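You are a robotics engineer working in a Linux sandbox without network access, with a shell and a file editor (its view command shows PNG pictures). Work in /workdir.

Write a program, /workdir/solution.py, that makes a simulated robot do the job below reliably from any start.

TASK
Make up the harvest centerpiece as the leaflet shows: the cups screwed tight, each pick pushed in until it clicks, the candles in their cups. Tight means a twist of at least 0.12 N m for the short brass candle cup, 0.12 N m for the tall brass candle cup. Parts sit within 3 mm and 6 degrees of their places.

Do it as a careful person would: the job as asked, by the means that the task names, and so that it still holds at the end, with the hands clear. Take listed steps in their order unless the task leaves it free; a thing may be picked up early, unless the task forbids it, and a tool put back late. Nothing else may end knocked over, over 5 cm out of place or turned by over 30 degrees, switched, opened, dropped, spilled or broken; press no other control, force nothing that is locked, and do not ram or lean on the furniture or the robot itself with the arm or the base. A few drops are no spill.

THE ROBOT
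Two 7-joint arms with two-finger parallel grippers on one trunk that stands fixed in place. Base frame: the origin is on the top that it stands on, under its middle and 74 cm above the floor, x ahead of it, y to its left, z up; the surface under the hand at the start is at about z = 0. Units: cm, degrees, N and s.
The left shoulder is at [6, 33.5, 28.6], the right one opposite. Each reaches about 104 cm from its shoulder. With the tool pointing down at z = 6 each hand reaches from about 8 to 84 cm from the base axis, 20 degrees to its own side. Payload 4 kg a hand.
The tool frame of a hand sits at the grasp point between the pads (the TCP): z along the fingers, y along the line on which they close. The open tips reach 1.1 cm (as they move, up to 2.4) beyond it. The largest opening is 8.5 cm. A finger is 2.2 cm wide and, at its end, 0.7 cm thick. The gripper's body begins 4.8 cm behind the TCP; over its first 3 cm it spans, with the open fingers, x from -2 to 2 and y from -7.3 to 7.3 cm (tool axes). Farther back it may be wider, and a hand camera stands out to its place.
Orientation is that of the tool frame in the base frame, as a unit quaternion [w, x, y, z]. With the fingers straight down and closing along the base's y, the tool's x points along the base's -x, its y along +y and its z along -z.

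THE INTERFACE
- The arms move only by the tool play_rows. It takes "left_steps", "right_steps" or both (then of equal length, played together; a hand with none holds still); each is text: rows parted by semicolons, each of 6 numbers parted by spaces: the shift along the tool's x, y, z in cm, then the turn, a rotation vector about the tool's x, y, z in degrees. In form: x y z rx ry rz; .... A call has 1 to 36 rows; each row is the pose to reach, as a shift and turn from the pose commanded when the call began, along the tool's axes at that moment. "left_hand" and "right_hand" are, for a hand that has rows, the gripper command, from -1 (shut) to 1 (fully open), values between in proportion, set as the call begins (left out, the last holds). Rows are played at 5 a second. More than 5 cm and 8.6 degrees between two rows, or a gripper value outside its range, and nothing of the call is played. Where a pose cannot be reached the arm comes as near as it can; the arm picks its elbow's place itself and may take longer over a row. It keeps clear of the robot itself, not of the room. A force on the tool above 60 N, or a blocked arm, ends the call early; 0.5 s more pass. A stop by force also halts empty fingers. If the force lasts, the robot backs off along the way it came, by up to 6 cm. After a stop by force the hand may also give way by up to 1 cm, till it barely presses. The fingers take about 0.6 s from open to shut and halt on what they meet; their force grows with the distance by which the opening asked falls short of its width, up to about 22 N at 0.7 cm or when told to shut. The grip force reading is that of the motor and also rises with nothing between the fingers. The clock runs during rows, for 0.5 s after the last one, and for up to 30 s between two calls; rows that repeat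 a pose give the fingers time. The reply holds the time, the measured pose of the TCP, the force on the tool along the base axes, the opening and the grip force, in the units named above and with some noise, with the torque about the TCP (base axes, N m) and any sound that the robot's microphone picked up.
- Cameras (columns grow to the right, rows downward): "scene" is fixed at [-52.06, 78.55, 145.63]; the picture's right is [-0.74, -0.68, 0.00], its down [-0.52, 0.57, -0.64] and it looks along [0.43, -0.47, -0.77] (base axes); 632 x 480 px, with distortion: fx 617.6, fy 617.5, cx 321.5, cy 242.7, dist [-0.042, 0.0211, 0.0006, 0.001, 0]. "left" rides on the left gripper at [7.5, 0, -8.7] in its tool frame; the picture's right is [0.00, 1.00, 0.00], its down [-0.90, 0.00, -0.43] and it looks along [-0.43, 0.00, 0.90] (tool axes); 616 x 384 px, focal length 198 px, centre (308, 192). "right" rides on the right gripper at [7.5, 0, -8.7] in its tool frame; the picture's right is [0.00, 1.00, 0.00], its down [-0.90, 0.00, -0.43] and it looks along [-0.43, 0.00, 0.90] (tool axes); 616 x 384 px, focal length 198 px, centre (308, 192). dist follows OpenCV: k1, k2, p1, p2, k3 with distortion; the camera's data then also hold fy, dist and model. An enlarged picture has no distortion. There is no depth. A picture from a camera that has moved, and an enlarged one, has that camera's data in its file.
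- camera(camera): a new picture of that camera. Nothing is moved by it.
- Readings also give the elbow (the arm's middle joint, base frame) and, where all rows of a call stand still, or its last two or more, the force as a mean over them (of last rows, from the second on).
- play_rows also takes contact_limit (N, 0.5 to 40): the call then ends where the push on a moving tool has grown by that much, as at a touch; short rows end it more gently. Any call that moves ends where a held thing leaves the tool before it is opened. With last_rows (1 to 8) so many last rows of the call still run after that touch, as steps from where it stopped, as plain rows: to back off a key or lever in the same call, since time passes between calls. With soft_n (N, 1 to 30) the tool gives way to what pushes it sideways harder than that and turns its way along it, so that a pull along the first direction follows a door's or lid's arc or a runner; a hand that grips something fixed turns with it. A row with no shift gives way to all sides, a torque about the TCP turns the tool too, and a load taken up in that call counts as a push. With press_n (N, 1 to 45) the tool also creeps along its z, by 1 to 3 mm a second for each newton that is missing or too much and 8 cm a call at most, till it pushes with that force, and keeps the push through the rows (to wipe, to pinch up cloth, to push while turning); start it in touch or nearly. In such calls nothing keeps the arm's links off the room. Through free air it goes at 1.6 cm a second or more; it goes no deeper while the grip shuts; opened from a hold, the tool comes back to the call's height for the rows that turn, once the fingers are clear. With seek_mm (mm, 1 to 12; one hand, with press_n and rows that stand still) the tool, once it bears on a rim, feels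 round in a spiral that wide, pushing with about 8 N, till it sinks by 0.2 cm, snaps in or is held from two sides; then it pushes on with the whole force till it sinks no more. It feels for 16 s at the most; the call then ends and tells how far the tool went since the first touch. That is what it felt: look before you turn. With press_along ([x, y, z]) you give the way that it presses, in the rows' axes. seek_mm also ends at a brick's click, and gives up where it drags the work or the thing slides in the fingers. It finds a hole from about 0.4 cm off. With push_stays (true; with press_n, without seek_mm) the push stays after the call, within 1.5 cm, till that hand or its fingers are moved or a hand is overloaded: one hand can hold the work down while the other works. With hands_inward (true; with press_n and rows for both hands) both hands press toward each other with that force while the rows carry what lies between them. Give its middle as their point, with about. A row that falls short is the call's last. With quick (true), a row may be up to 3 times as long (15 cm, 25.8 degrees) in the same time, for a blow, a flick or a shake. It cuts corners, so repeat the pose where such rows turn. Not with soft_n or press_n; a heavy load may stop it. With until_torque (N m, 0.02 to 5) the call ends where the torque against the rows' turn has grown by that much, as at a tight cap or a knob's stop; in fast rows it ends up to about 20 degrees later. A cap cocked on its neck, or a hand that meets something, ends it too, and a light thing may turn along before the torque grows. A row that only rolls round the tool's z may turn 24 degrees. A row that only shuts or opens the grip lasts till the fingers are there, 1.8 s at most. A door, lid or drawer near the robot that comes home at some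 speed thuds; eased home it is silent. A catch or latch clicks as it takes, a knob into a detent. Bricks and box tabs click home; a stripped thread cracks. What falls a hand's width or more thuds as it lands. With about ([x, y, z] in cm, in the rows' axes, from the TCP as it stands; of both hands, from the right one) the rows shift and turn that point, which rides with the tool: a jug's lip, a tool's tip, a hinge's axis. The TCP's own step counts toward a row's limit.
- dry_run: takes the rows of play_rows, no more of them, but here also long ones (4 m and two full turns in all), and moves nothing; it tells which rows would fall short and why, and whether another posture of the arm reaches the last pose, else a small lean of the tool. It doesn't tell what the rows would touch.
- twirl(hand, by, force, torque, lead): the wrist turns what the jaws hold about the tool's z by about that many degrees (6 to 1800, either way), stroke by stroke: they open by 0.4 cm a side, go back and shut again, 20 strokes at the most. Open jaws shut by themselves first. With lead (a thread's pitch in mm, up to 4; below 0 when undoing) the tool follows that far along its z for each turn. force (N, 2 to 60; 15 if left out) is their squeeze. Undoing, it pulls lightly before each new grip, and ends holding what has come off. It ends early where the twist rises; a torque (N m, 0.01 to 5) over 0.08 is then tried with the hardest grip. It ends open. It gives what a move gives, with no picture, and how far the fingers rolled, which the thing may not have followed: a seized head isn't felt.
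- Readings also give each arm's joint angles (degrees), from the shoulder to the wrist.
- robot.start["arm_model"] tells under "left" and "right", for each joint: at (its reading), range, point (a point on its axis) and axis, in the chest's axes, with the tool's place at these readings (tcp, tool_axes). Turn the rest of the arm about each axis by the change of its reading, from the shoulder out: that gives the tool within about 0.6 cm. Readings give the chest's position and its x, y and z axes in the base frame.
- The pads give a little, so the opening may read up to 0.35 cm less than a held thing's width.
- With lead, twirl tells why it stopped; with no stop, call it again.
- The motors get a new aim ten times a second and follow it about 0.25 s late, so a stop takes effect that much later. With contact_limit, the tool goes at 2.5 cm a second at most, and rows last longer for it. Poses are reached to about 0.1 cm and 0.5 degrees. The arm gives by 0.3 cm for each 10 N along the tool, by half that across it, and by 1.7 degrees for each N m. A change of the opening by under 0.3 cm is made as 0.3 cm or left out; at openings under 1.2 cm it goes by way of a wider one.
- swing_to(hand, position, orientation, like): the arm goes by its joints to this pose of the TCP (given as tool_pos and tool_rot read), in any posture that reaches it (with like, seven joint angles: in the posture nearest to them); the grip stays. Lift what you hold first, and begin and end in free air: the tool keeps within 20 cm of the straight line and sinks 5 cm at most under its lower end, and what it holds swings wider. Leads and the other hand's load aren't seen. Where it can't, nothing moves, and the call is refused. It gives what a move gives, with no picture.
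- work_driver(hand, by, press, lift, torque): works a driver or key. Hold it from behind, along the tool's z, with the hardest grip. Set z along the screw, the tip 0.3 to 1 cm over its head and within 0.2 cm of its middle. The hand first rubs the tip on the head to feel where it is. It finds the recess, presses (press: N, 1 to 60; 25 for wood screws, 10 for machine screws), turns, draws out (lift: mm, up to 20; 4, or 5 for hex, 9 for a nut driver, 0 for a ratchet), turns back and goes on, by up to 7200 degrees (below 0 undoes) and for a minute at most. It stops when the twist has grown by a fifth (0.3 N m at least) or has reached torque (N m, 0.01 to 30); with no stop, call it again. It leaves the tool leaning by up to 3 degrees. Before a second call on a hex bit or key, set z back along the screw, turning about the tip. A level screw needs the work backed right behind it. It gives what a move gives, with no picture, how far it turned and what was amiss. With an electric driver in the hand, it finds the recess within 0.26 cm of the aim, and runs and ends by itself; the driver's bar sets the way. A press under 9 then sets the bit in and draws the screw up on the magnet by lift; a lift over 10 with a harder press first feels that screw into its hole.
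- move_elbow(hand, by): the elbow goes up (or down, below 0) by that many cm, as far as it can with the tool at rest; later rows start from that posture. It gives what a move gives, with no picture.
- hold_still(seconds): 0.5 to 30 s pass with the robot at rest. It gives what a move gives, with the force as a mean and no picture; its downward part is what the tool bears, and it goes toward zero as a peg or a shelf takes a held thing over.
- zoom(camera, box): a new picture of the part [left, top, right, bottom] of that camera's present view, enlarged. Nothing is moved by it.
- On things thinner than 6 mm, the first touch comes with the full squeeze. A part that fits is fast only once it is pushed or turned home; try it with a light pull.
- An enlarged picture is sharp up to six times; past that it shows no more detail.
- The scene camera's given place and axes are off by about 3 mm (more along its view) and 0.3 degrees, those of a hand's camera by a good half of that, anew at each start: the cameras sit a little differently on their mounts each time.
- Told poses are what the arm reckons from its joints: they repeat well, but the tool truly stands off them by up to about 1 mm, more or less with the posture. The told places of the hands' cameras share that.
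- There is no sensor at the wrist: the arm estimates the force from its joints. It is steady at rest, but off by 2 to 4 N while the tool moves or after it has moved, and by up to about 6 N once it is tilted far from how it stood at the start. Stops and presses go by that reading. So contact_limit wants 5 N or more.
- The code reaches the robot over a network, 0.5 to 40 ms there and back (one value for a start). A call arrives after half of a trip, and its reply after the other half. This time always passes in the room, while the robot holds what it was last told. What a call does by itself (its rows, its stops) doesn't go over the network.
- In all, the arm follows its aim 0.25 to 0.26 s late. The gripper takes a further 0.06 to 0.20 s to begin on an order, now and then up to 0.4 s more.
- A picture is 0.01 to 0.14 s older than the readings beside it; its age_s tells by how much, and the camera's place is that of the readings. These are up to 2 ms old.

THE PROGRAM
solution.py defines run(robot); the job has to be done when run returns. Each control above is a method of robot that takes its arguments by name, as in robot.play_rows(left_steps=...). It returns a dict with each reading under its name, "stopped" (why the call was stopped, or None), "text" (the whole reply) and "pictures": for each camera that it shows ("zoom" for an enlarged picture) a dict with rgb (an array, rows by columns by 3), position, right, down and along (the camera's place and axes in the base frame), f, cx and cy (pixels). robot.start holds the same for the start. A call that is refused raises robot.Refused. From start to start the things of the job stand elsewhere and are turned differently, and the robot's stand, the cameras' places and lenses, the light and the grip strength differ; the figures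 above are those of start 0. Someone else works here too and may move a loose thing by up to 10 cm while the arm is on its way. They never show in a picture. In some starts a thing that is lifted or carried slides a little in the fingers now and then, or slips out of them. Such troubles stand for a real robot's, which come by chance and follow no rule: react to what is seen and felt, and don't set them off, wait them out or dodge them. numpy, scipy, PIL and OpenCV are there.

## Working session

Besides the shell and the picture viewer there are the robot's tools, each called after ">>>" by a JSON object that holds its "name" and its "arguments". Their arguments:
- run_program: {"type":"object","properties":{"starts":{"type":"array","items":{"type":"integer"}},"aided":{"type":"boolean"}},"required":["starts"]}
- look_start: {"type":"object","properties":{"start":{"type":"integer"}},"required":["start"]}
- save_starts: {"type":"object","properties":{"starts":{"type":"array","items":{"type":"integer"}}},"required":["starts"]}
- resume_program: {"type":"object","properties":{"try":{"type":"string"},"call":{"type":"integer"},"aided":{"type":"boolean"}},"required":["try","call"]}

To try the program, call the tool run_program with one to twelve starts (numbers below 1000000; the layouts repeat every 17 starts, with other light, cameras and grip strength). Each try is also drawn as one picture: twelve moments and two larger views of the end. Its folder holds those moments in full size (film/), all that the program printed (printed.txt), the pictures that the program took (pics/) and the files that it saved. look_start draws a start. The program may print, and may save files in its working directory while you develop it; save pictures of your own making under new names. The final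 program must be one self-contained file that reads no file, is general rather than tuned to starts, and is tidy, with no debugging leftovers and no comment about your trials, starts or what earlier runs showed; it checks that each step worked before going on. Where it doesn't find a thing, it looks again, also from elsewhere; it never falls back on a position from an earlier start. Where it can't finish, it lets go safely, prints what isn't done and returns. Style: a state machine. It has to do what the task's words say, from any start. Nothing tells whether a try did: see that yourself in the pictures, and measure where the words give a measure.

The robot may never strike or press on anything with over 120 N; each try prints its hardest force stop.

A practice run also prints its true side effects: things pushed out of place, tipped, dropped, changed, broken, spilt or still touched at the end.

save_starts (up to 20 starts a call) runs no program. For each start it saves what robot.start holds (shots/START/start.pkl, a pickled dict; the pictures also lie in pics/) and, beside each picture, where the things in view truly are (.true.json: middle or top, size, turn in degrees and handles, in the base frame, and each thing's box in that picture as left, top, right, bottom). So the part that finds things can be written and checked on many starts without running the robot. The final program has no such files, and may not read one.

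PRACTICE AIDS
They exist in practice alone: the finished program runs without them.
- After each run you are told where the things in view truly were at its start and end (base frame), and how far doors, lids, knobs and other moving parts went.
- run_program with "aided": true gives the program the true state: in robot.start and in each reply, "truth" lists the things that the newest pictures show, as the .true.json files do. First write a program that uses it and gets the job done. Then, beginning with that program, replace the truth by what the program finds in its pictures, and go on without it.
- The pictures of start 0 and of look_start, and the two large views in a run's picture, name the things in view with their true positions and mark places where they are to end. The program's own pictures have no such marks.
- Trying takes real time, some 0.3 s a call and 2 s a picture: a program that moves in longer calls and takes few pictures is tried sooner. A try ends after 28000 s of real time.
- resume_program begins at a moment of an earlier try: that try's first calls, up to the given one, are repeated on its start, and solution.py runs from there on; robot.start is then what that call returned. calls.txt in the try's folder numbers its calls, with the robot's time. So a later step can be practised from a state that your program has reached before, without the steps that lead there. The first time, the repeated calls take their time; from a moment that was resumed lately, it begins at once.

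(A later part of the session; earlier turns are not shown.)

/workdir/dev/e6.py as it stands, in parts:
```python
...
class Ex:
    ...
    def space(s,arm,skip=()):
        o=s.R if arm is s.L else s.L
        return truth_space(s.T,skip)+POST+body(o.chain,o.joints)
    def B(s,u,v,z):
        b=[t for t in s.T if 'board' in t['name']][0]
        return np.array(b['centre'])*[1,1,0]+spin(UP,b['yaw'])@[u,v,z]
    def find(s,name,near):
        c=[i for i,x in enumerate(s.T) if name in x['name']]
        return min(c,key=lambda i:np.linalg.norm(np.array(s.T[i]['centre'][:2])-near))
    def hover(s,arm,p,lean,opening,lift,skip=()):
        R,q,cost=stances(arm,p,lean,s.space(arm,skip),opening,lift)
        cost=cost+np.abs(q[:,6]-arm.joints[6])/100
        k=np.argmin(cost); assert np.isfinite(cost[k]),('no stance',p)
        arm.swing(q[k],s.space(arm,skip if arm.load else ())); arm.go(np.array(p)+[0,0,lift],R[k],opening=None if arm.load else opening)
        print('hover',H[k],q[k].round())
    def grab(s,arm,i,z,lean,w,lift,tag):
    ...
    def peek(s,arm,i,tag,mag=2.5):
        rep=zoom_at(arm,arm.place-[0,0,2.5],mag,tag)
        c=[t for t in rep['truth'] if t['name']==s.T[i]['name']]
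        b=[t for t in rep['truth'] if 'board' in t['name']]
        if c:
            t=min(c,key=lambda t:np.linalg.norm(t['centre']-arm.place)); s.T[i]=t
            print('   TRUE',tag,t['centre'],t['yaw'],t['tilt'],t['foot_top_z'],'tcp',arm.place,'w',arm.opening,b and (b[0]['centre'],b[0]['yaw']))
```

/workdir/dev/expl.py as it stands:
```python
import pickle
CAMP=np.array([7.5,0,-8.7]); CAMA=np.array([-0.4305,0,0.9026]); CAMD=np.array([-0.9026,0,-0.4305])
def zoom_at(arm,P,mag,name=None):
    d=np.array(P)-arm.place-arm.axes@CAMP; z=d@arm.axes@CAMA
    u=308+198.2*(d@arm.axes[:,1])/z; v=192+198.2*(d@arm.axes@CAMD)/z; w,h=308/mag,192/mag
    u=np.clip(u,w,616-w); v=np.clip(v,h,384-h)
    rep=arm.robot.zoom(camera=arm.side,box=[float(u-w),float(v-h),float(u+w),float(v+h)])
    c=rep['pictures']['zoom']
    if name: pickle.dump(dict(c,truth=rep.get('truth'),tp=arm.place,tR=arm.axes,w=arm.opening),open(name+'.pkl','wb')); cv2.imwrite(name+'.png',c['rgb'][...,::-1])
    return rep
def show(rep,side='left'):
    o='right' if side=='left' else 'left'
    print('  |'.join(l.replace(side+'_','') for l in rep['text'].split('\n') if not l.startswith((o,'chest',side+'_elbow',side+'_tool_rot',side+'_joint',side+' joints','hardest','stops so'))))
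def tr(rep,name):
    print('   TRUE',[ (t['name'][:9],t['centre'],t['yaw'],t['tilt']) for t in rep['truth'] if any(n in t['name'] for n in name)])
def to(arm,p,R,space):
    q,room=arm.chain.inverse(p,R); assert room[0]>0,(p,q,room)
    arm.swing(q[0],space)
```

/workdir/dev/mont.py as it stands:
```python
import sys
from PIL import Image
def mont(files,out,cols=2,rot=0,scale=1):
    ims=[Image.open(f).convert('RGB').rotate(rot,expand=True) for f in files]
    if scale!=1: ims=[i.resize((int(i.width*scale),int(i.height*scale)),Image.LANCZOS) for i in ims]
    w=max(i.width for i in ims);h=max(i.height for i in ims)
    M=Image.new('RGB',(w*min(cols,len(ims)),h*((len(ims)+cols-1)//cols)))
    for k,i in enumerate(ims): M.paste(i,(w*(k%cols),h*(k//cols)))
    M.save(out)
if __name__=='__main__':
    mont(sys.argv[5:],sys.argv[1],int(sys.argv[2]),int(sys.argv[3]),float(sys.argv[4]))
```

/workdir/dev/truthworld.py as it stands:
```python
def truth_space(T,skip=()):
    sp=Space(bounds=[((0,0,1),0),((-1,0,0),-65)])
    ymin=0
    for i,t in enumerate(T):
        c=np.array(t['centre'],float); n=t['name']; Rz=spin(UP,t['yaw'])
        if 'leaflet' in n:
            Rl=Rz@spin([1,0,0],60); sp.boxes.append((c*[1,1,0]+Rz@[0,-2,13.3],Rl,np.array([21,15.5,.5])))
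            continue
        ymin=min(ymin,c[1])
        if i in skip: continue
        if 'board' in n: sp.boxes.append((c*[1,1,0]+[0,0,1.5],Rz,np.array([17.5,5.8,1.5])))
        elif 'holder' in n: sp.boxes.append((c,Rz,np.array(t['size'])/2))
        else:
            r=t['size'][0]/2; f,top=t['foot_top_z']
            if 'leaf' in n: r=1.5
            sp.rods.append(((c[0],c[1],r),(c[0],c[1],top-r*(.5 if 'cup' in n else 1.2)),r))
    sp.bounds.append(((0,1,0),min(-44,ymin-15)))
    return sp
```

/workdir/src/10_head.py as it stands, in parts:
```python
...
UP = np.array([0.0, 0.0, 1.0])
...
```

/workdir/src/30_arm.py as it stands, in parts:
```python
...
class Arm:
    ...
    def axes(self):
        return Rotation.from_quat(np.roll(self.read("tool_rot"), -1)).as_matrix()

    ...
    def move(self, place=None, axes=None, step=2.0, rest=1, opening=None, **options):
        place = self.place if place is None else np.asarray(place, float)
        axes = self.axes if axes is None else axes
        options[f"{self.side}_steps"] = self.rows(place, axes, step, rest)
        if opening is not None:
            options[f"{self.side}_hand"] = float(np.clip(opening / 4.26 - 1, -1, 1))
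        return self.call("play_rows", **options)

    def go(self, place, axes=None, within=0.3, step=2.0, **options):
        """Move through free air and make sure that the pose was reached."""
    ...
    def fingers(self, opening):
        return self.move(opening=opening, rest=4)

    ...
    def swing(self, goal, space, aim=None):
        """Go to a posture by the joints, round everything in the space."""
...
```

View /workdir/dev/a.png

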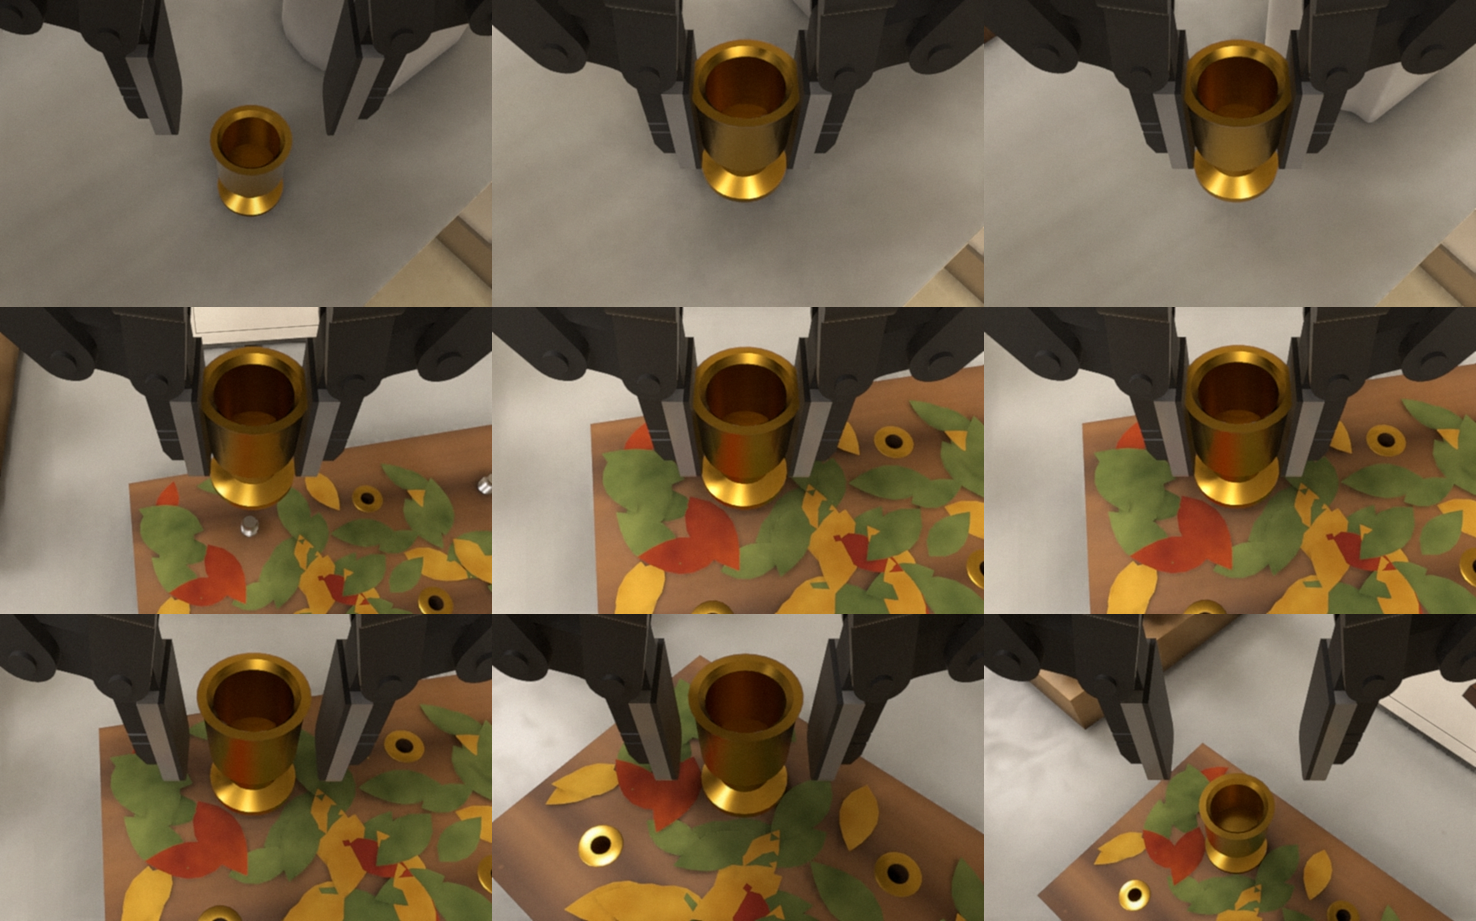

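```bash
cd /workdir
cat > dev/e7.py <<'EOF'
def run(robot):
    E=Ex(robot); L=E.L
    E.R.swing([0,-15,0,60,0,100,150],E.space(E.R))
    for tag,name,near,z,w,lean,lift,(u,v) in (('a','green',[37,29],6.3,3.2,15,6.5,(-6,2.7)),('b','orange',[30,29],6.2,4.2,20,5,(-14,-2.8)),('c','purple',[23,27],6.3,4.3,20,5,(14,-2.8))):
        i=E.find(name,near)
        E.grab(L,i,z,lean,w,lift,tag)
        p=E.B(u,v,z+.2)
        E.hover(L,p,lean,w+1.5,5,[i]); E.peek(L,i,tag+'4')
        L.go(p+[0,0,3],within=.03); print(L.joints)
        show(L.move(p-[0,0,.3],step=.3,contact_limit=6)); E.peek(L,i,tag+'5'); print(L.joints)
        for f in (8,16,24,32):
            rep=L.move(rest=8,press_n=f,press_along=list(L.axes.T@-UP)); show(rep)
            if 'click' in rep['text']: print([k for k in rep if not k.startswith(('left','right'))]); break
        E.peek(L,i,tag+'6')
        L.fingers(w+1.5); L.go(L.place+[0,0,7]); L.load=(); E.peek(L,i,tag+'7')
EOF
cat src/10_head.py src/20_kin.py src/30_arm.py dev/truthworld.py dev/expl.py dev/e6.py dev/e7.py > solution.py
```

```text
(no output)
```

>>> {"name": "run_program", "arguments": {"starts": [0,17], "aided": true}}

```text
start 0: the program ran to its end; ended at 111 s after 87 calls; force stops 0; side effects: none; picture: runs/012_start0/film.png
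truly, at the start (base frame, cm): centerpiece board middle [22.5, -1.6, 1.9], turned -79.0 degrees; cream taper candle middle [30.7, -30.2, 7.4], turned -97.0 degrees; red taper candle middle [30.0, -35.8, 7.4], turned -97.0 degrees; cream taper candle middle [31.5, -24.7, 7.4], turned -97.0 degrees; short brass candle cup middle [2.0, -21.3, 2.1], turned -67.0 degrees; tall brass candle cup middle [22.0, -31.8, 3.3], turned -92.0 degrees; short brass candle cup middle [17.1, -25.1, 2.1], turned -107.0 degrees; orange velvet pumpkin pick middle [30.1, 28.7, 4.3], turned -82.0 degrees; pink peony pick middle [22.5, 34.4, 4.0], turned -82.0 degrees; yellow velvet pumpkin pick middle [29.2, 35.4, 4.3], turned -82.0 degrees; purple peony pick middle [23.4, 27.7, 4.0], turned -82.0 degrees; green leaf pick middle [35.9, 36.4, 5.2], turned -82.0 degrees; green leaf pick middle [36.9, 29.6, 5.2], turned -82.0 degrees; centerpiece leaflet middle [48.9, -4.8, 13.3], turned -84.0 degrees; pick holder middle [29.7, 32.0, 1.4], turned -82.0 degrees; taper holder middle [30.7, -30.2, 1.3], turned -97.0 degrees
truly, at the end (base frame, cm): centerpiece board middle [22.5, -1.6, 1.9], turned -79.0 degrees; red taper candle middle [30.0, -35.8, 7.4], turned -97.0 degrees; cream taper candle middle [31.5, -24.7, 7.4], turned -97.0 degrees; short brass candle cup middle [2.0, -21.3, 2.1], turned -67.0 degrees; tall brass candle cup middle [22.0, -31.8, 3.3], turned -92.0 degrees; short brass candle cup middle [17.1, -25.1, 2.1], turned -107.0 degrees; orange velvet pumpkin pick middle [17.1, 11.6, 4.5], turned -122.0 degrees; pink peony pick middle [22.4, 34.4, 4.0], turned -82.0 degrees; yellow velvet pumpkin pick middle [29.2, 35.4, 4.3], turned -82.0 degrees; purple peony pick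 middle [22.4, -15.9, 4.2], turned -132.0 degrees; green leaf pick middle [35.9, 36.4, 5.2], turned -82.0 degrees; green leaf pick middle [24.0, 4.8, 5.4], turned -132.0 degrees; taper holder middle [30.7, -30.2, 1.3], turned -97.0 degrees; centerpiece leaflet middle [48.9, -4.8, 13.3], turned -84.0 degrees
  |torque: [-0.16, 0.19, 0.16]  |width: 4.11  |finger_force: 21.5
time_s: 71.9  |tool_pos: [17.09, 11.59, 5.49]  |contact_force: [0.6, 2.3, 27.0]  |mean force: [-0.14, 3.36, 25.37]  |torque: [-0.15, 0.52, 0.04]  |width: 4.11  |finger_force: 21.4
   TRUE b6 [17.1, 11.6, 4.5] -122.0 0 [0.6, 8.3] tcp [17.09 11.59  5.49] w 4.11 ([22.5, -1.6, 1.9], -79.0)
   TRUE b7 [17.1, 11.6, 4.5] -122.0 0 [0.6, 8.3] tcp [17.08 11.61 12.51] w 5.67 ([22.5, -1.6, 1.9], -79.0)
hover 150.0 [ 21.  19.   0. 133.   4.  47.   5.]
time_s: 86.3  |tool_pos: [23.4, 27.69, 6.38]  |contact_force: [0.9, -0.4, 0.1]  |mean force: [0.77, -0.3, 0.13]  |torque: [-0.04, 0.31, -0.12]  |width: 4.2  |finger_force: 21.6
   TRUE c2 [23.4, 27.7, 4.0] -82.0 1 [0.4, 7.6] tcp [23.4  27.69  6.38] w 4.2 ([22.5, -1.6, 1.9], -79.0)
   TRUE c3 [23.4, 27.7, 8.9] -82.0 0 [5.3, 12.5] tcp [23.44 27.75 11.28] w 4.2 ([22.5, -1.6, 1.9], -79.0)
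hover 100.0 [73. 53.  0. 62.  2. 85.  7.]
   TRUE c4 [22.5, -15.9, 9.2] -132.0 1 [5.5, 12.8] tcp [ 22.46 -15.91  11.56] w 4.2 ([22.5, -1.6, 1.9], -79.0)
[71.8 54.3 -2.  63.5  3.8 82.1  5.9]
time_s: 96.6  |tool_pos: [22.43, -15.88, 6.61]  |contact_force: [0.9, -0.1, -1.0]  |torque: [-0.26, 0.43, 0.06]  |width: 4.2  |finger_force: 21.7  |heard: snap  |stopped in row 12 (left hand): the force on the tool changed by as much as was asked; the commanded pose now lies on the row's line, as far along as the tool got
   TRUE c5 [22.4, -15.9, 4.2] -132.0 0 [0.6, 7.8] tcp [ 22.43 -15.88   6.61] w 4.2 ([22.5, -1.6, 1.9], -79.0)
[71.7 56.5 -2.1 64.4  3.9 79.   5.8]
time_s: 99.0  |tool_pos: [22.43, -15.89, 6.61]  |contact_force: [0.2, 3.1, 7.9]  |mean force: [0.19, 3.0, 7.65]  |torque: [-0.24, 0.48, 0.12]  |width: 4.2  |finger_force: 21.9
time_s: 101.3  |tool_pos: [22.44, -15.89, 6.61]  |contact_force: [-0.8, 5.9, 15.7]  |mean force: [-0.67, 5.68, 15.22]  |torque: [-0.27, 0.45, 0.15]  |width: 4.2  |finger_force: 22.2
time_s: 103.7  |tool_pos: [22.44, -15.95, 6.42]  |contact_force: [-1.1, 5.6, 23.2]  |mean force: [-1.61, 7.24, 22.46]  |torque: [-0.25, 0.39, 0.1]  |width: 4.2  |finger_force: 22.3
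time_s: 106.0  |tool_pos: [22.48, -16.12, 5.47]  |contact_force: [-3.0, 7.4, 33.0]  |mean force: [-2.12, 6.22, 27.82]  |torque: [-0.23, 0.15, 0.01]  |width: 4.2  |finger_force: 21.6
   TRUE c6 [22.4, -15.9, 4.2] -132.0 0 [0.6, 7.8] tcp [ 22.48 -16.12   5.47] w 4.2 ([22.5, -1.6, 1.9], -79.0)
   TRUE c7 [22.4, -15.9, 4.2] -132.0 0 [0.6, 7.8] tcp [ 22.48 -16.07  12.47] w 5.85 ([22.5, -1.6, 1.9], -79.0)

start 17: the program ran to its end; ended at 114 s after 90 calls; force stops 0; side effects: none; picture: runs/012_start17/film.png
truly, at the start (base frame, cm): centerpiece board middle [22.5, -1.6, 1.9], turned -79.0 degrees; cream taper candle middle [30.7, -30.2, 7.4], turned -97.0 degrees; red taper candle middle [30.0, -35.8, 7.4], turned -97.0 degrees; cream taper candle middle [31.5, -24.7, 7.4], turned -97.0 degrees; short brass candle cup middle [2.0, -21.3, 2.1], turned -67.0 degrees; tall brass candle cup middle [22.0, -31.8, 3.3], turned -92.0 degrees; short brass candle cup middle [17.1, -25.1, 2.1], turned -107.0 degrees; orange velvet pumpkin pick middle [30.1, 28.7, 4.3], turned -82.0 degrees; pink peony pick middle [22.5, 34.4, 4.0], turned -82.0 degrees; yellow velvet pumpkin pick middle [29.2, 35.4, 4.3], turned -82.0 degrees; purple peony pick middle [23.4, 27.7, 4.0], turned -82.0 degrees; green leaf pick middle [35.9, 36.4, 5.2], turned -82.0 degrees; green leaf pick middle [36.9, 29.6, 5.2], turned -82.0 degrees; centerpiece leaflet middle [48.9, -4.8, 13.3], turned -84.0 degrees; pick holder middle [29.7, 32.0, 1.4], turned -82.0 degrees; taper holder middle [30.7, -30.2, 1.3], turned -97.0 degrees
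truly, at the end (base frame, cm): centerpiece board middle [22.5, -1.6, 1.9], turned -79.0 degrees; cream taper candle middle [30.7, -30.2, 7.4], turned -97.0 degrees; red taper candle middle [30.0, -35.8, 7.4], turned -97.0 degrees; short brass candle cup middle [2.0, -21.3, 2.1], turned -67.0 degrees; tall brass candle cup middle [22.0, -31.8, 3.3], turned -92.0 degrees; short brass candle cup middle [17.1, -25.1, 2.1], turned -107.0 degrees; orange velvet pumpkin pick middle [17.0, 11.6, 4.5], turned -122.0 degrees; pink peony pick middle [22.5, 34.4, 4.0], turned -82.0 degrees; purple peony pick middle [22.4, -15.9, 4.2], turned -133.0 degrees; green leaf pick middle [35.9, 36.4, 5.2], turned -82.0 degrees; green leaf pick middle [24.0, 4.8, 5.4], turned -132.0 degrees; taper holder middle [30.7, -30.2, 1.3], turned -97.0 degrees; centerpiece leaflet middle [48.9, -4.8, 13.3], turned -84.0 degrees
]  |width: 4.12  |finger_force: 29.3  |head pan, tilt: [0.0, 67.5]
   TRUE b6 [17.0, 11.6, 4.5] -122.0 0 [0.6, 8.3] tcp [17.05 11.57  5.46] w 4.12 ([22.5, -1.6, 1.9], -79.0)
   TRUE b7 [17.0, 11.6, 4.5] -122.0 0 [0.6, 8.3] tcp [17.06 11.62 12.44] w 5.64 ([22.5, -1.6, 1.9], -79.0)
hover 150.0 [ 21.  20.   0. 133.   4.  47.   5.]
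time_s: 87.6  |tool_pos: [23.41, 27.77, 6.33]  |contact_force: [-2.7, 0.2, 0.4]  |mean force: [-2.62, 0.2, 0.26]  |torque: [-0.01, -0.22, -0.04]  |width: 4.2  |finger_force: 29.6  |head pan, tilt: [0.0, 67.5]
   TRUE c2 [23.5, 27.7, 4.0] -82.0 0 [0.4, 7.6] tcp [23.41 27.77  6.33] w 4.2 ([22.5, -1.6, 1.9], -79.0)
   TRUE c3 [23.5, 27.7, 9.0] -82.0 0 [5.4, 12.6] tcp [23.42 27.7  11.33] w 4.2 ([22.5, -1.6, 1.9], -79.0)
hover 100.0 [73. 53.  0. 62.  2. 85.  7.]
   TRUE c4 [22.4, -15.9, 9.3] -132.0 0 [5.6, 12.9] tcp [ 22.45 -15.89  11.56] w 4.2 ([22.5, -1.6, 1.9], -79.0)
[72.3 54.  -1.3 63.9  3.7 81.7  5.8]
time_s: 100.0  |tool_pos: [22.4, -15.84, 6.55]  |contact_force: [0.3, -0.4, -3.0]  |torque: [-0.06, 0.2, 0.1]  |width: 4.2  |finger_force: 30.4  |head pan, tilt: [0.0, 67.5]  |heard: snap  |stopped in row 13 (left hand): the force on the tool changed by as much as was asked; the commanded pose now lies on the row's line, as far along as the tool got
   TRUE c5 [22.4, -15.9, 4.2] -132.0 0 [0.6, 7.8] tcp [ 22.4  -15.84   6.55] w 4.2 ([22.5, -1.6, 1.9], -79.0)
[72.1 56.2 -1.5 65.1  3.8 78.2  5.6]
time_s: 102.3  |tool_pos: [22.41, -15.85, 6.54]  |contact_force: [-1.0, 2.9, 7.9]  |mean force: [-0.91, 2.95, 7.8]  |torque: [0.03, 0.19, 0.18]  |width: 4.2  |finger_force: 30.0  |head pan, tilt: [0.0, 67.5]
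time_s: 104.7  |tool_pos: [22.41, -15.85, 6.54]  |contact_force: [-1.8, 5.7, 15.5]  |mean force: [-1.75, 5.54, 15.2]  |torque: [0.03, 0.18, 0.14]  |width: 4.2  |finger_force: 29.8  |head pan, tilt: [0.0, 67.5]
time_s: 107.0  |tool_pos: [22.44, -15.94, 6.29]  |contact_force: [-1.7, 8.9, 22.8]  |mean force: [-2.18, 8.66, 22.76]  |torque: [-0.21, 0.31, 0.31]  |width: 4.2  |finger_force: 30.1  |head pan, tilt: [0.0, 67.5]
time_s: 109.3  |tool_pos: [22.47, -16.15, 5.44]  |contact_force: [-3.7, 8.3, 31.6]  |mean force: [-2.79, 7.6, 27.49]  |torque: [-0.34, 0.14, 0.22]  |width: 4.2  |finger_force: 29.4  |head pan, tilt: [0.0, 67.5]
   TRUE c6 [22.4, -15.9, 4.2] -133.0 0 [0.6, 7.8] tcp [ 22.47 -16.15   5.44] w 4.2 ([22.5, -1.6, 1.9], -79.0)
   TRUE c7 [22.4, -15.9, 4.2] -133.0 0 [0.6, 7.8] tcp [ 22.52 -16.22  12.44] w 5.8 ([22.5, -1.6, 1.9], -79.0)
```

```bash
cd /workdir; P=$(ls -d runs/*start0|tail -1); python3 dev/mont.py dev/a.png 4 180 .75 $P/[abc][1347].png; cut -c1-400 $P/printed.txt; ls -l --time-style=full-iso runs/*/a1.png runs/*/c7.png | tail -4
```

```text
hover 140.0 [ 13.  25.   0. 115.   8.  54.  21.]
time_s: 16.1  |tool_pos: [36.86, 29.61, 6.39]  |contact_force: [1.4, 0.4, 0.2]  |mean force: [1.43, 0.35, 0.17]  |torque: [-0.1, 0.34, -0.05]  |width: 3.48  |finger_force: 22.2
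   TRUE a2 [36.8, 29.6, 5.2] -82.0 0 [0.4, 10.0] tcp [36.86 29.61  6.39] w 3.48 ([22.5, -1.6, 1.9], -79.0)
   TRUE a3 [36.9, 29.6, 11.6] -82.0 0 [6.8, 16.4] tcp [36.86 29.62 12.78] w 3.45 ([22.5, -1.6, 1.9], -79.0)
hover 90.0 [ 63.  29.   0. 111.   8.  54.  21.]
   TRUE a4 [24.0, 4.8, 10.4] -132.0 0 [5.6, 15.2] tcp [23.99  4.82 11.61] w 3.45 ([22.5, -1.6, 1.9], -79.0)
[ 62.2  31.   -1.8 112.4   9.7  50.4  19.4]
time_s: 27.1  |tool_pos: [23.99, 4.81, 8.67]  |contact_force: [0.2, -0.5, -0.7]  |torque: [0.14, 0.09, -0.02]  |width: 3.45  |finger_force: 21.8  |stopped in row 5 (left hand): the force on the tool changed by as much as was asked; the commanded pose now lies on the row's line, as far along as the tool got
   TRUE a5 [24.0, 4.8, 7.5] -132.0 0 [2.7, 12.3] tcp [23.99  4.81  8.67] w 3.45 ([22.5, -1.6, 1.9], -79.0)
[ 62.1  32.   -1.7 112.8   9.9  49.   19.2]
time_s: 29.4  |tool_pos: [23.97, 4.82, 7.03]  |contact_force: [1.0, 0.0, 2.2]  |mean force: [0.4, 0.26, 1.44]  |torque: [-0.09, 0.38, -0.01]  |width: 3.45  |finger_force: 21.8
time_s: 31.8  |tool_pos: [23.95, 4.82, 6.64]  |contact_force: [0.0, 1.4, 15.3]  |mean force: [0.21, 1.12, 13.12]  |torque: [0.05, 0.33, -0.11]  |width: 3.45  |finger_force: 21.6  |heard: snap
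time_s: 34.1  |tool_pos: [23.95, 4.82, 6.63]  |contact_force: [-0.6, 2.7, 22.9]  |mean force: [-0.66, 2.69, 23.28]  |torque: [0.07, 0.34, -0.08]  |width: 3.45  |finger_force: 21.3
time_s: 36.4  |tool_pos: [23.98, 4.71, 5.59]  |contact_force: [-2.9, 2.3, 24.5]  |mean force: [-2.49, 3.16, 26.15]  |torque: [-0.1, 0.16, -0.01]  |width: 3.6  |finger_force: 19.8
   TRUE a6 [24.0, 4.8, 5.4] -132.0 0 [0.6, 10.2] tcp [23.98  4.71  5.59] w 3.6 ([22.5, -1.6, 1.9], -79.0)
   TRUE a7 [24.0, 4.8, 5.4] -132.0 0 [0.6, 10.2] tcp [23.99  4.59 12.67] w 4.71 ([22.5, -1.6, 1.9], -79.0)
hover 150.0 [ 16.  25.   0. 123.   6.  52.  10.]
time_s: 51.6  |tool_pos: [30.12, 28.67, 6.24]  |contact_force: [0.1, 0.8, 0.5]  |mean force: [0.05, 0.88, 0.58]  |torque: [-0.11, 0.31, -0.08]  |width: 4.11  |finger_force: 21.4
   TRUE b2 [30.2, 28.6, 4.3] -82.0 0 [0.4, 8.1] tcp [30.12 28.67  6.24] w 4.11 ([22.5, -1.6, 1.9], -79.0)
   TRUE b3 [30.2, 28.6, 9.2] -82.0 0 [5.3, 13.0] tcp [30.08 28.69 11.17] w 4.11 ([22.5, -1.6, 1.9], -79.0)
hover 110.0 [ 65.  25.   0. 122.   2.  53.   4.]
   TRUE b4 [17.0, 11.6, 9.4] -122.0 1 [5.5, 13.3] tcp [17.01 11.66 11.36] w 4.11 ([22.5, -1.6, 1.9], -79.0)
[ 63.1  27.7  -2.5 123.4   4.   49.2   1.3]
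time_s: 62.6  |tool_pos: [17.07, 11.7, 6.45]  |contact_force: [0.0, 2.2, -1.4]  |torque: [-0.2, 0.22, 0.01]  |width: 4.11  |finger_force: 22.7  |heard: snap  |stopped in row 12 (left hand): the force on the tool changed by as much as was asked; the commanded pose now lies on the row's line, as far along as the tool got
   TRUE b5 [17.1, 11.6, 4.5] -122.0 0 [0.6, 8.4] tcp [17.07 11.7   6.45] w 4.11 ([22.5, -1.6, 1.9], -79.0)
[ 63.   31.8  -2.4 124.9   4.5  43.5   0.9]
time_s: 64.9  |tool_pos: [17.07, 11.7, 6.45]  |contact_force: [-0.2, 2.4, 6.6]  |mean force: [-0.18, 2.61, 7.32]  |torque: [-0.16, 0.2, 0.09]  |width: 4.11  |finger_force: 21.8
time_s: 67.2  |tool_pos: [17.07, 11.71, 6.45]  |contact_force: [-1.8, 4.2, 15.6]  |mean force: [-1.07, 3.75, 15.16]  |torque: [-0.2, 0.26, 0.17]  |width: 4.11  |finger_force: 21.7
time_s: 69.6  |tool_pos: [17.07, 11.7, 6.44]  |contact_force: [-2.0, 4.7, 23.8]  |mean force: [-1.77, 4.58, 23.34]  |torque: [-0.16, 0.19, 0.16]  |width: 4.11  |finger_force: 21.5
time_s: 71.9  |tool_pos: [17.09, 11.59, 5.49]  |contact_force: [0.6, 2.3, 27.0]  |mean force: [-0.14, 3.36, 25.37]  |torque: [-0.15, 0.52, 0.04]  |width: 4.11  |finger_force: 21.4
   TRUE b6 [17.1, 11.6, 4.5] -122.0 0 [0.6, 8.3] tcp [17.09 11.59  5.49] w 4.11 ([22.5, -1.6, 1.9], -79.0)
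   TRUE b7 [17.1, 11.6, 4.5] -122.0 0 [0.6, 8.3] tcp [17.08 11.61 12.51] w 5.67 ([22.5, -1.6, 1.9], -79.0)
hover 150.0 [ 21.  19.   0. 133.   4.  47.   5.]
time_s: 86.3  |tool_pos: [23.4, 27.69, 6.38]  |contact_force: [0.9, -0.4, 0.1]  |mean force: [0.77, -0.3, 0.13]  |torque: [-0.04, 0.31, -0.12]  |width: 4.2  |finger_force: 21.6
   TRUE c2 [23.4, 27.7, 4.0] -82.0 1 [0.4, 7.6] tcp [23.4  27.69  6.38] w 4.2 ([22.5, -1.6, 1.9], -79.0)
   TRUE c3 [23.4, 27.7, 8.9] -82.0 0 [5.3, 12.5] tcp [23.44 27.75 11.28] w 4.2 ([22.5, -1.6, 1.9], -79.0)
hover 100.0 [73. 53.  0. 62.  2. 85.  7.]
   TRUE c4 [22.5, -15.9, 9.2] -132.0 1 [5.5, 12.8] tcp [ 22.46 -15.91  11.56] w 4.2 ([22.5, -1.6, 1.9], -79.0)
[71.8 54.3 -2.  63.5  3.8 82.1  5.9]
time_s: 96.6  |tool_pos: [22.43, -15.88, 6.61]  |contact_force: [0.9, -0.1, -1.0]  |torque: [-0.26, 0.43, 0.06]  |width: 4.2  |finger_force: 21.7  |heard: snap  |stopped in row 12 (left hand): the force on the tool changed by as much as was asked; the commanded pose now lies on the row's line, as far along as the tool got
   TRUE c5 [22.4, -15.9, 4.2] -132.0 0 [0.6, 7.8] tcp [ 22.43 -15.88   6.61] w 4.2 ([22.5, -1.6, 1.9], -79.0)
[71.7 56.5 -2.1 64.4  3.9 79.   5.8]
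time_s: 99.0  |tool_pos: [22.43, -15.89, 6.61]  |contact_force: [0.2, 3.1, 7.9]  |mean force: [0.19, 3.0, 7.65]  |torque: [-0.24, 0.48, 0.12]  |width: 4.2  |finger_force: 21.9
time_s: 101.3  |tool_pos: [22.44, -15.89, 6.61]  |contact_force: [-0.8, 5.9, 15.7]  |mean force: [-0.67, 5.68, 15.22]  |torque: [-0.27, 0.45, 0.15]  |width: 4.2  |finger_force: 22.2
time_s: 103.7  |tool_pos: [22.44, -15.95, 6.42]  |contact_force: [-1.1, 5.6, 23.2]  |mean force: [-1.61, 7.24, 22.46]  |torque: [-0.25, 0.39, 0.1]  |width: 4.2  |finger_force: 22.3
time_s: 106.0  |tool_pos: [22.48, -16.12, 5.47]  |contact_force: [-3.0, 7.4, 33.0]  |mean force: [-2.12, 6.22, 27.82]  |torque: [-0.23, 0.15, 0.01]  |width: 4.2  |finger_force: 21.6
   TRUE c6 [22.4, -15.9, 4.2] -132.0 0 [0.6, 7.8] tcp [ 22.48 -16.12   5.47] w 4.2 ([22.5, -1.6, 1.9], -79.0)
   TRUE c7 [22.4, -15.9, 4.2] -132.0 0 [0.6, 7.8] tcp [ 22.48 -16.07  12.47] w 5.85 ([22.5, -1.6, 1.9], -79.0)
-rw-r--r-- 1 agent agent 311175 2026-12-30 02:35:16.726042591 +0000 runs/012_start0/a1.png
-rw-r--r-- 1 agent agent 308355 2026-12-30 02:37:33.894036431 +0000 runs/012_start0/c7.png
-rw-r--r-- 1 agent agent 298459 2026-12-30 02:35:17.698042547 +0000 runs/012_start17/a1.png
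-rw-r--r-- 1 agent agent 301919 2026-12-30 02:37:45.838035894 +0000 runs/012_start17/c7.png
```

View /workdir/dev/a.png

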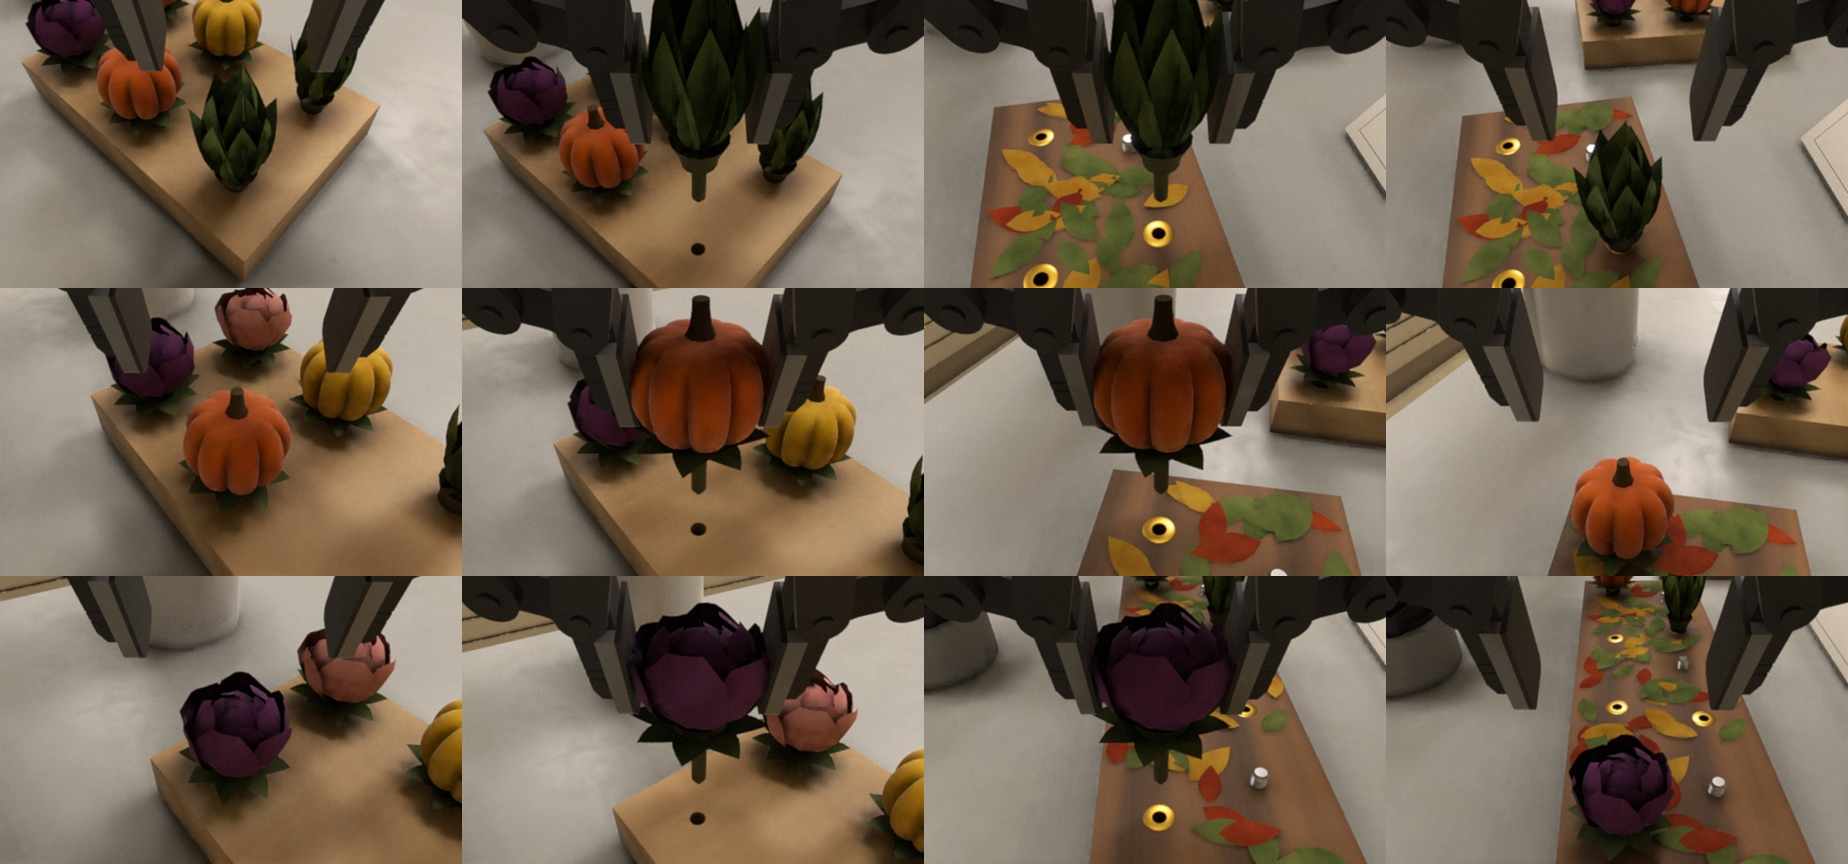

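```bash
cd /workdir
grep -h "heard\|stopped" runs/012_start17/printed.txt | cut -c1-200
```

```text
time_s: 28.6  |tool_pos: [23.99, 4.8, 6.73]  |contact_force: [-1.4, -0.4, 0.5]  |torque: [0.15, -0.03, 0.17]  |width: 3.45  |finger_force: 29.9  |head pan, tilt: [0.0, 67.5]  |stopped in row 11 (left 
time_s: 30.9  |tool_pos: [23.95, 4.82, 6.6]  |contact_force: [-3.8, 0.4, 6.9]  |mean force: [-2.76, 0.45, 6.97]  |torque: [0.23, -0.01, 0.3]  |width: 3.45  |finger_force: 29.4  |head pan, tilt: [0.0, 
time_s: 63.9  |tool_pos: [17.02, 11.68, 6.37]  |contact_force: [-3.2, 0.3, -2.9]  |torque: [-0.01, -0.32, 0.08]  |width: 4.12  |finger_force: 29.4  |head pan, tilt: [0.0, 67.5]  |heard: snap  |stopped
time_s: 100.0  |tool_pos: [22.4, -15.84, 6.55]  |contact_force: [0.3, -0.4, -3.0]  |torque: [-0.06, 0.2, 0.1]  |width: 4.2  |finger_force: 30.4  |head pan, tilt: [0.0, 67.5]  |heard: snap  |stopped in
```

```bash
cd /workdir; ls; ls src dev runs; wc -l src/*.py dev/*.py
```

```text
dev
pics
runs
shots
solution.py
src
start0
dev:
a.png
b.png
e1.py
e2.py
e3.py
e4.py
e5.py
e6.py
e7.py
expl.py
kin.py
leaf.py
lib0.py
m0.png
m12.png
m6.png
mont.py
reach.py
truthworld.py
u.py

runs:
002_start0
003_start1
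004_start0
005_start0
006_start0
007_start0
008_start0
009_start0
010_start0
011_start0
012_start0
012_start17

src:
10_head.py
20_kin.py
30_arm.py
   40 src/10_head.py
  149 src/20_kin.py
  124 src/30_arm.py
   13 dev/e1.py
   25 dev/e2.py
   34 dev/e3.py
   26 dev/e4.py
   17 dev/e5.py
   54 dev/e6.py
   15 dev/e7.py
   18 dev/expl.py
   34 dev/kin.py
   17 dev/leaf.py
  117 dev/lib0.py
   11 dev/mont.py
   34 dev/reach.py
   18 dev/truthworld.py
   31 dev/u.py
  777 total
```

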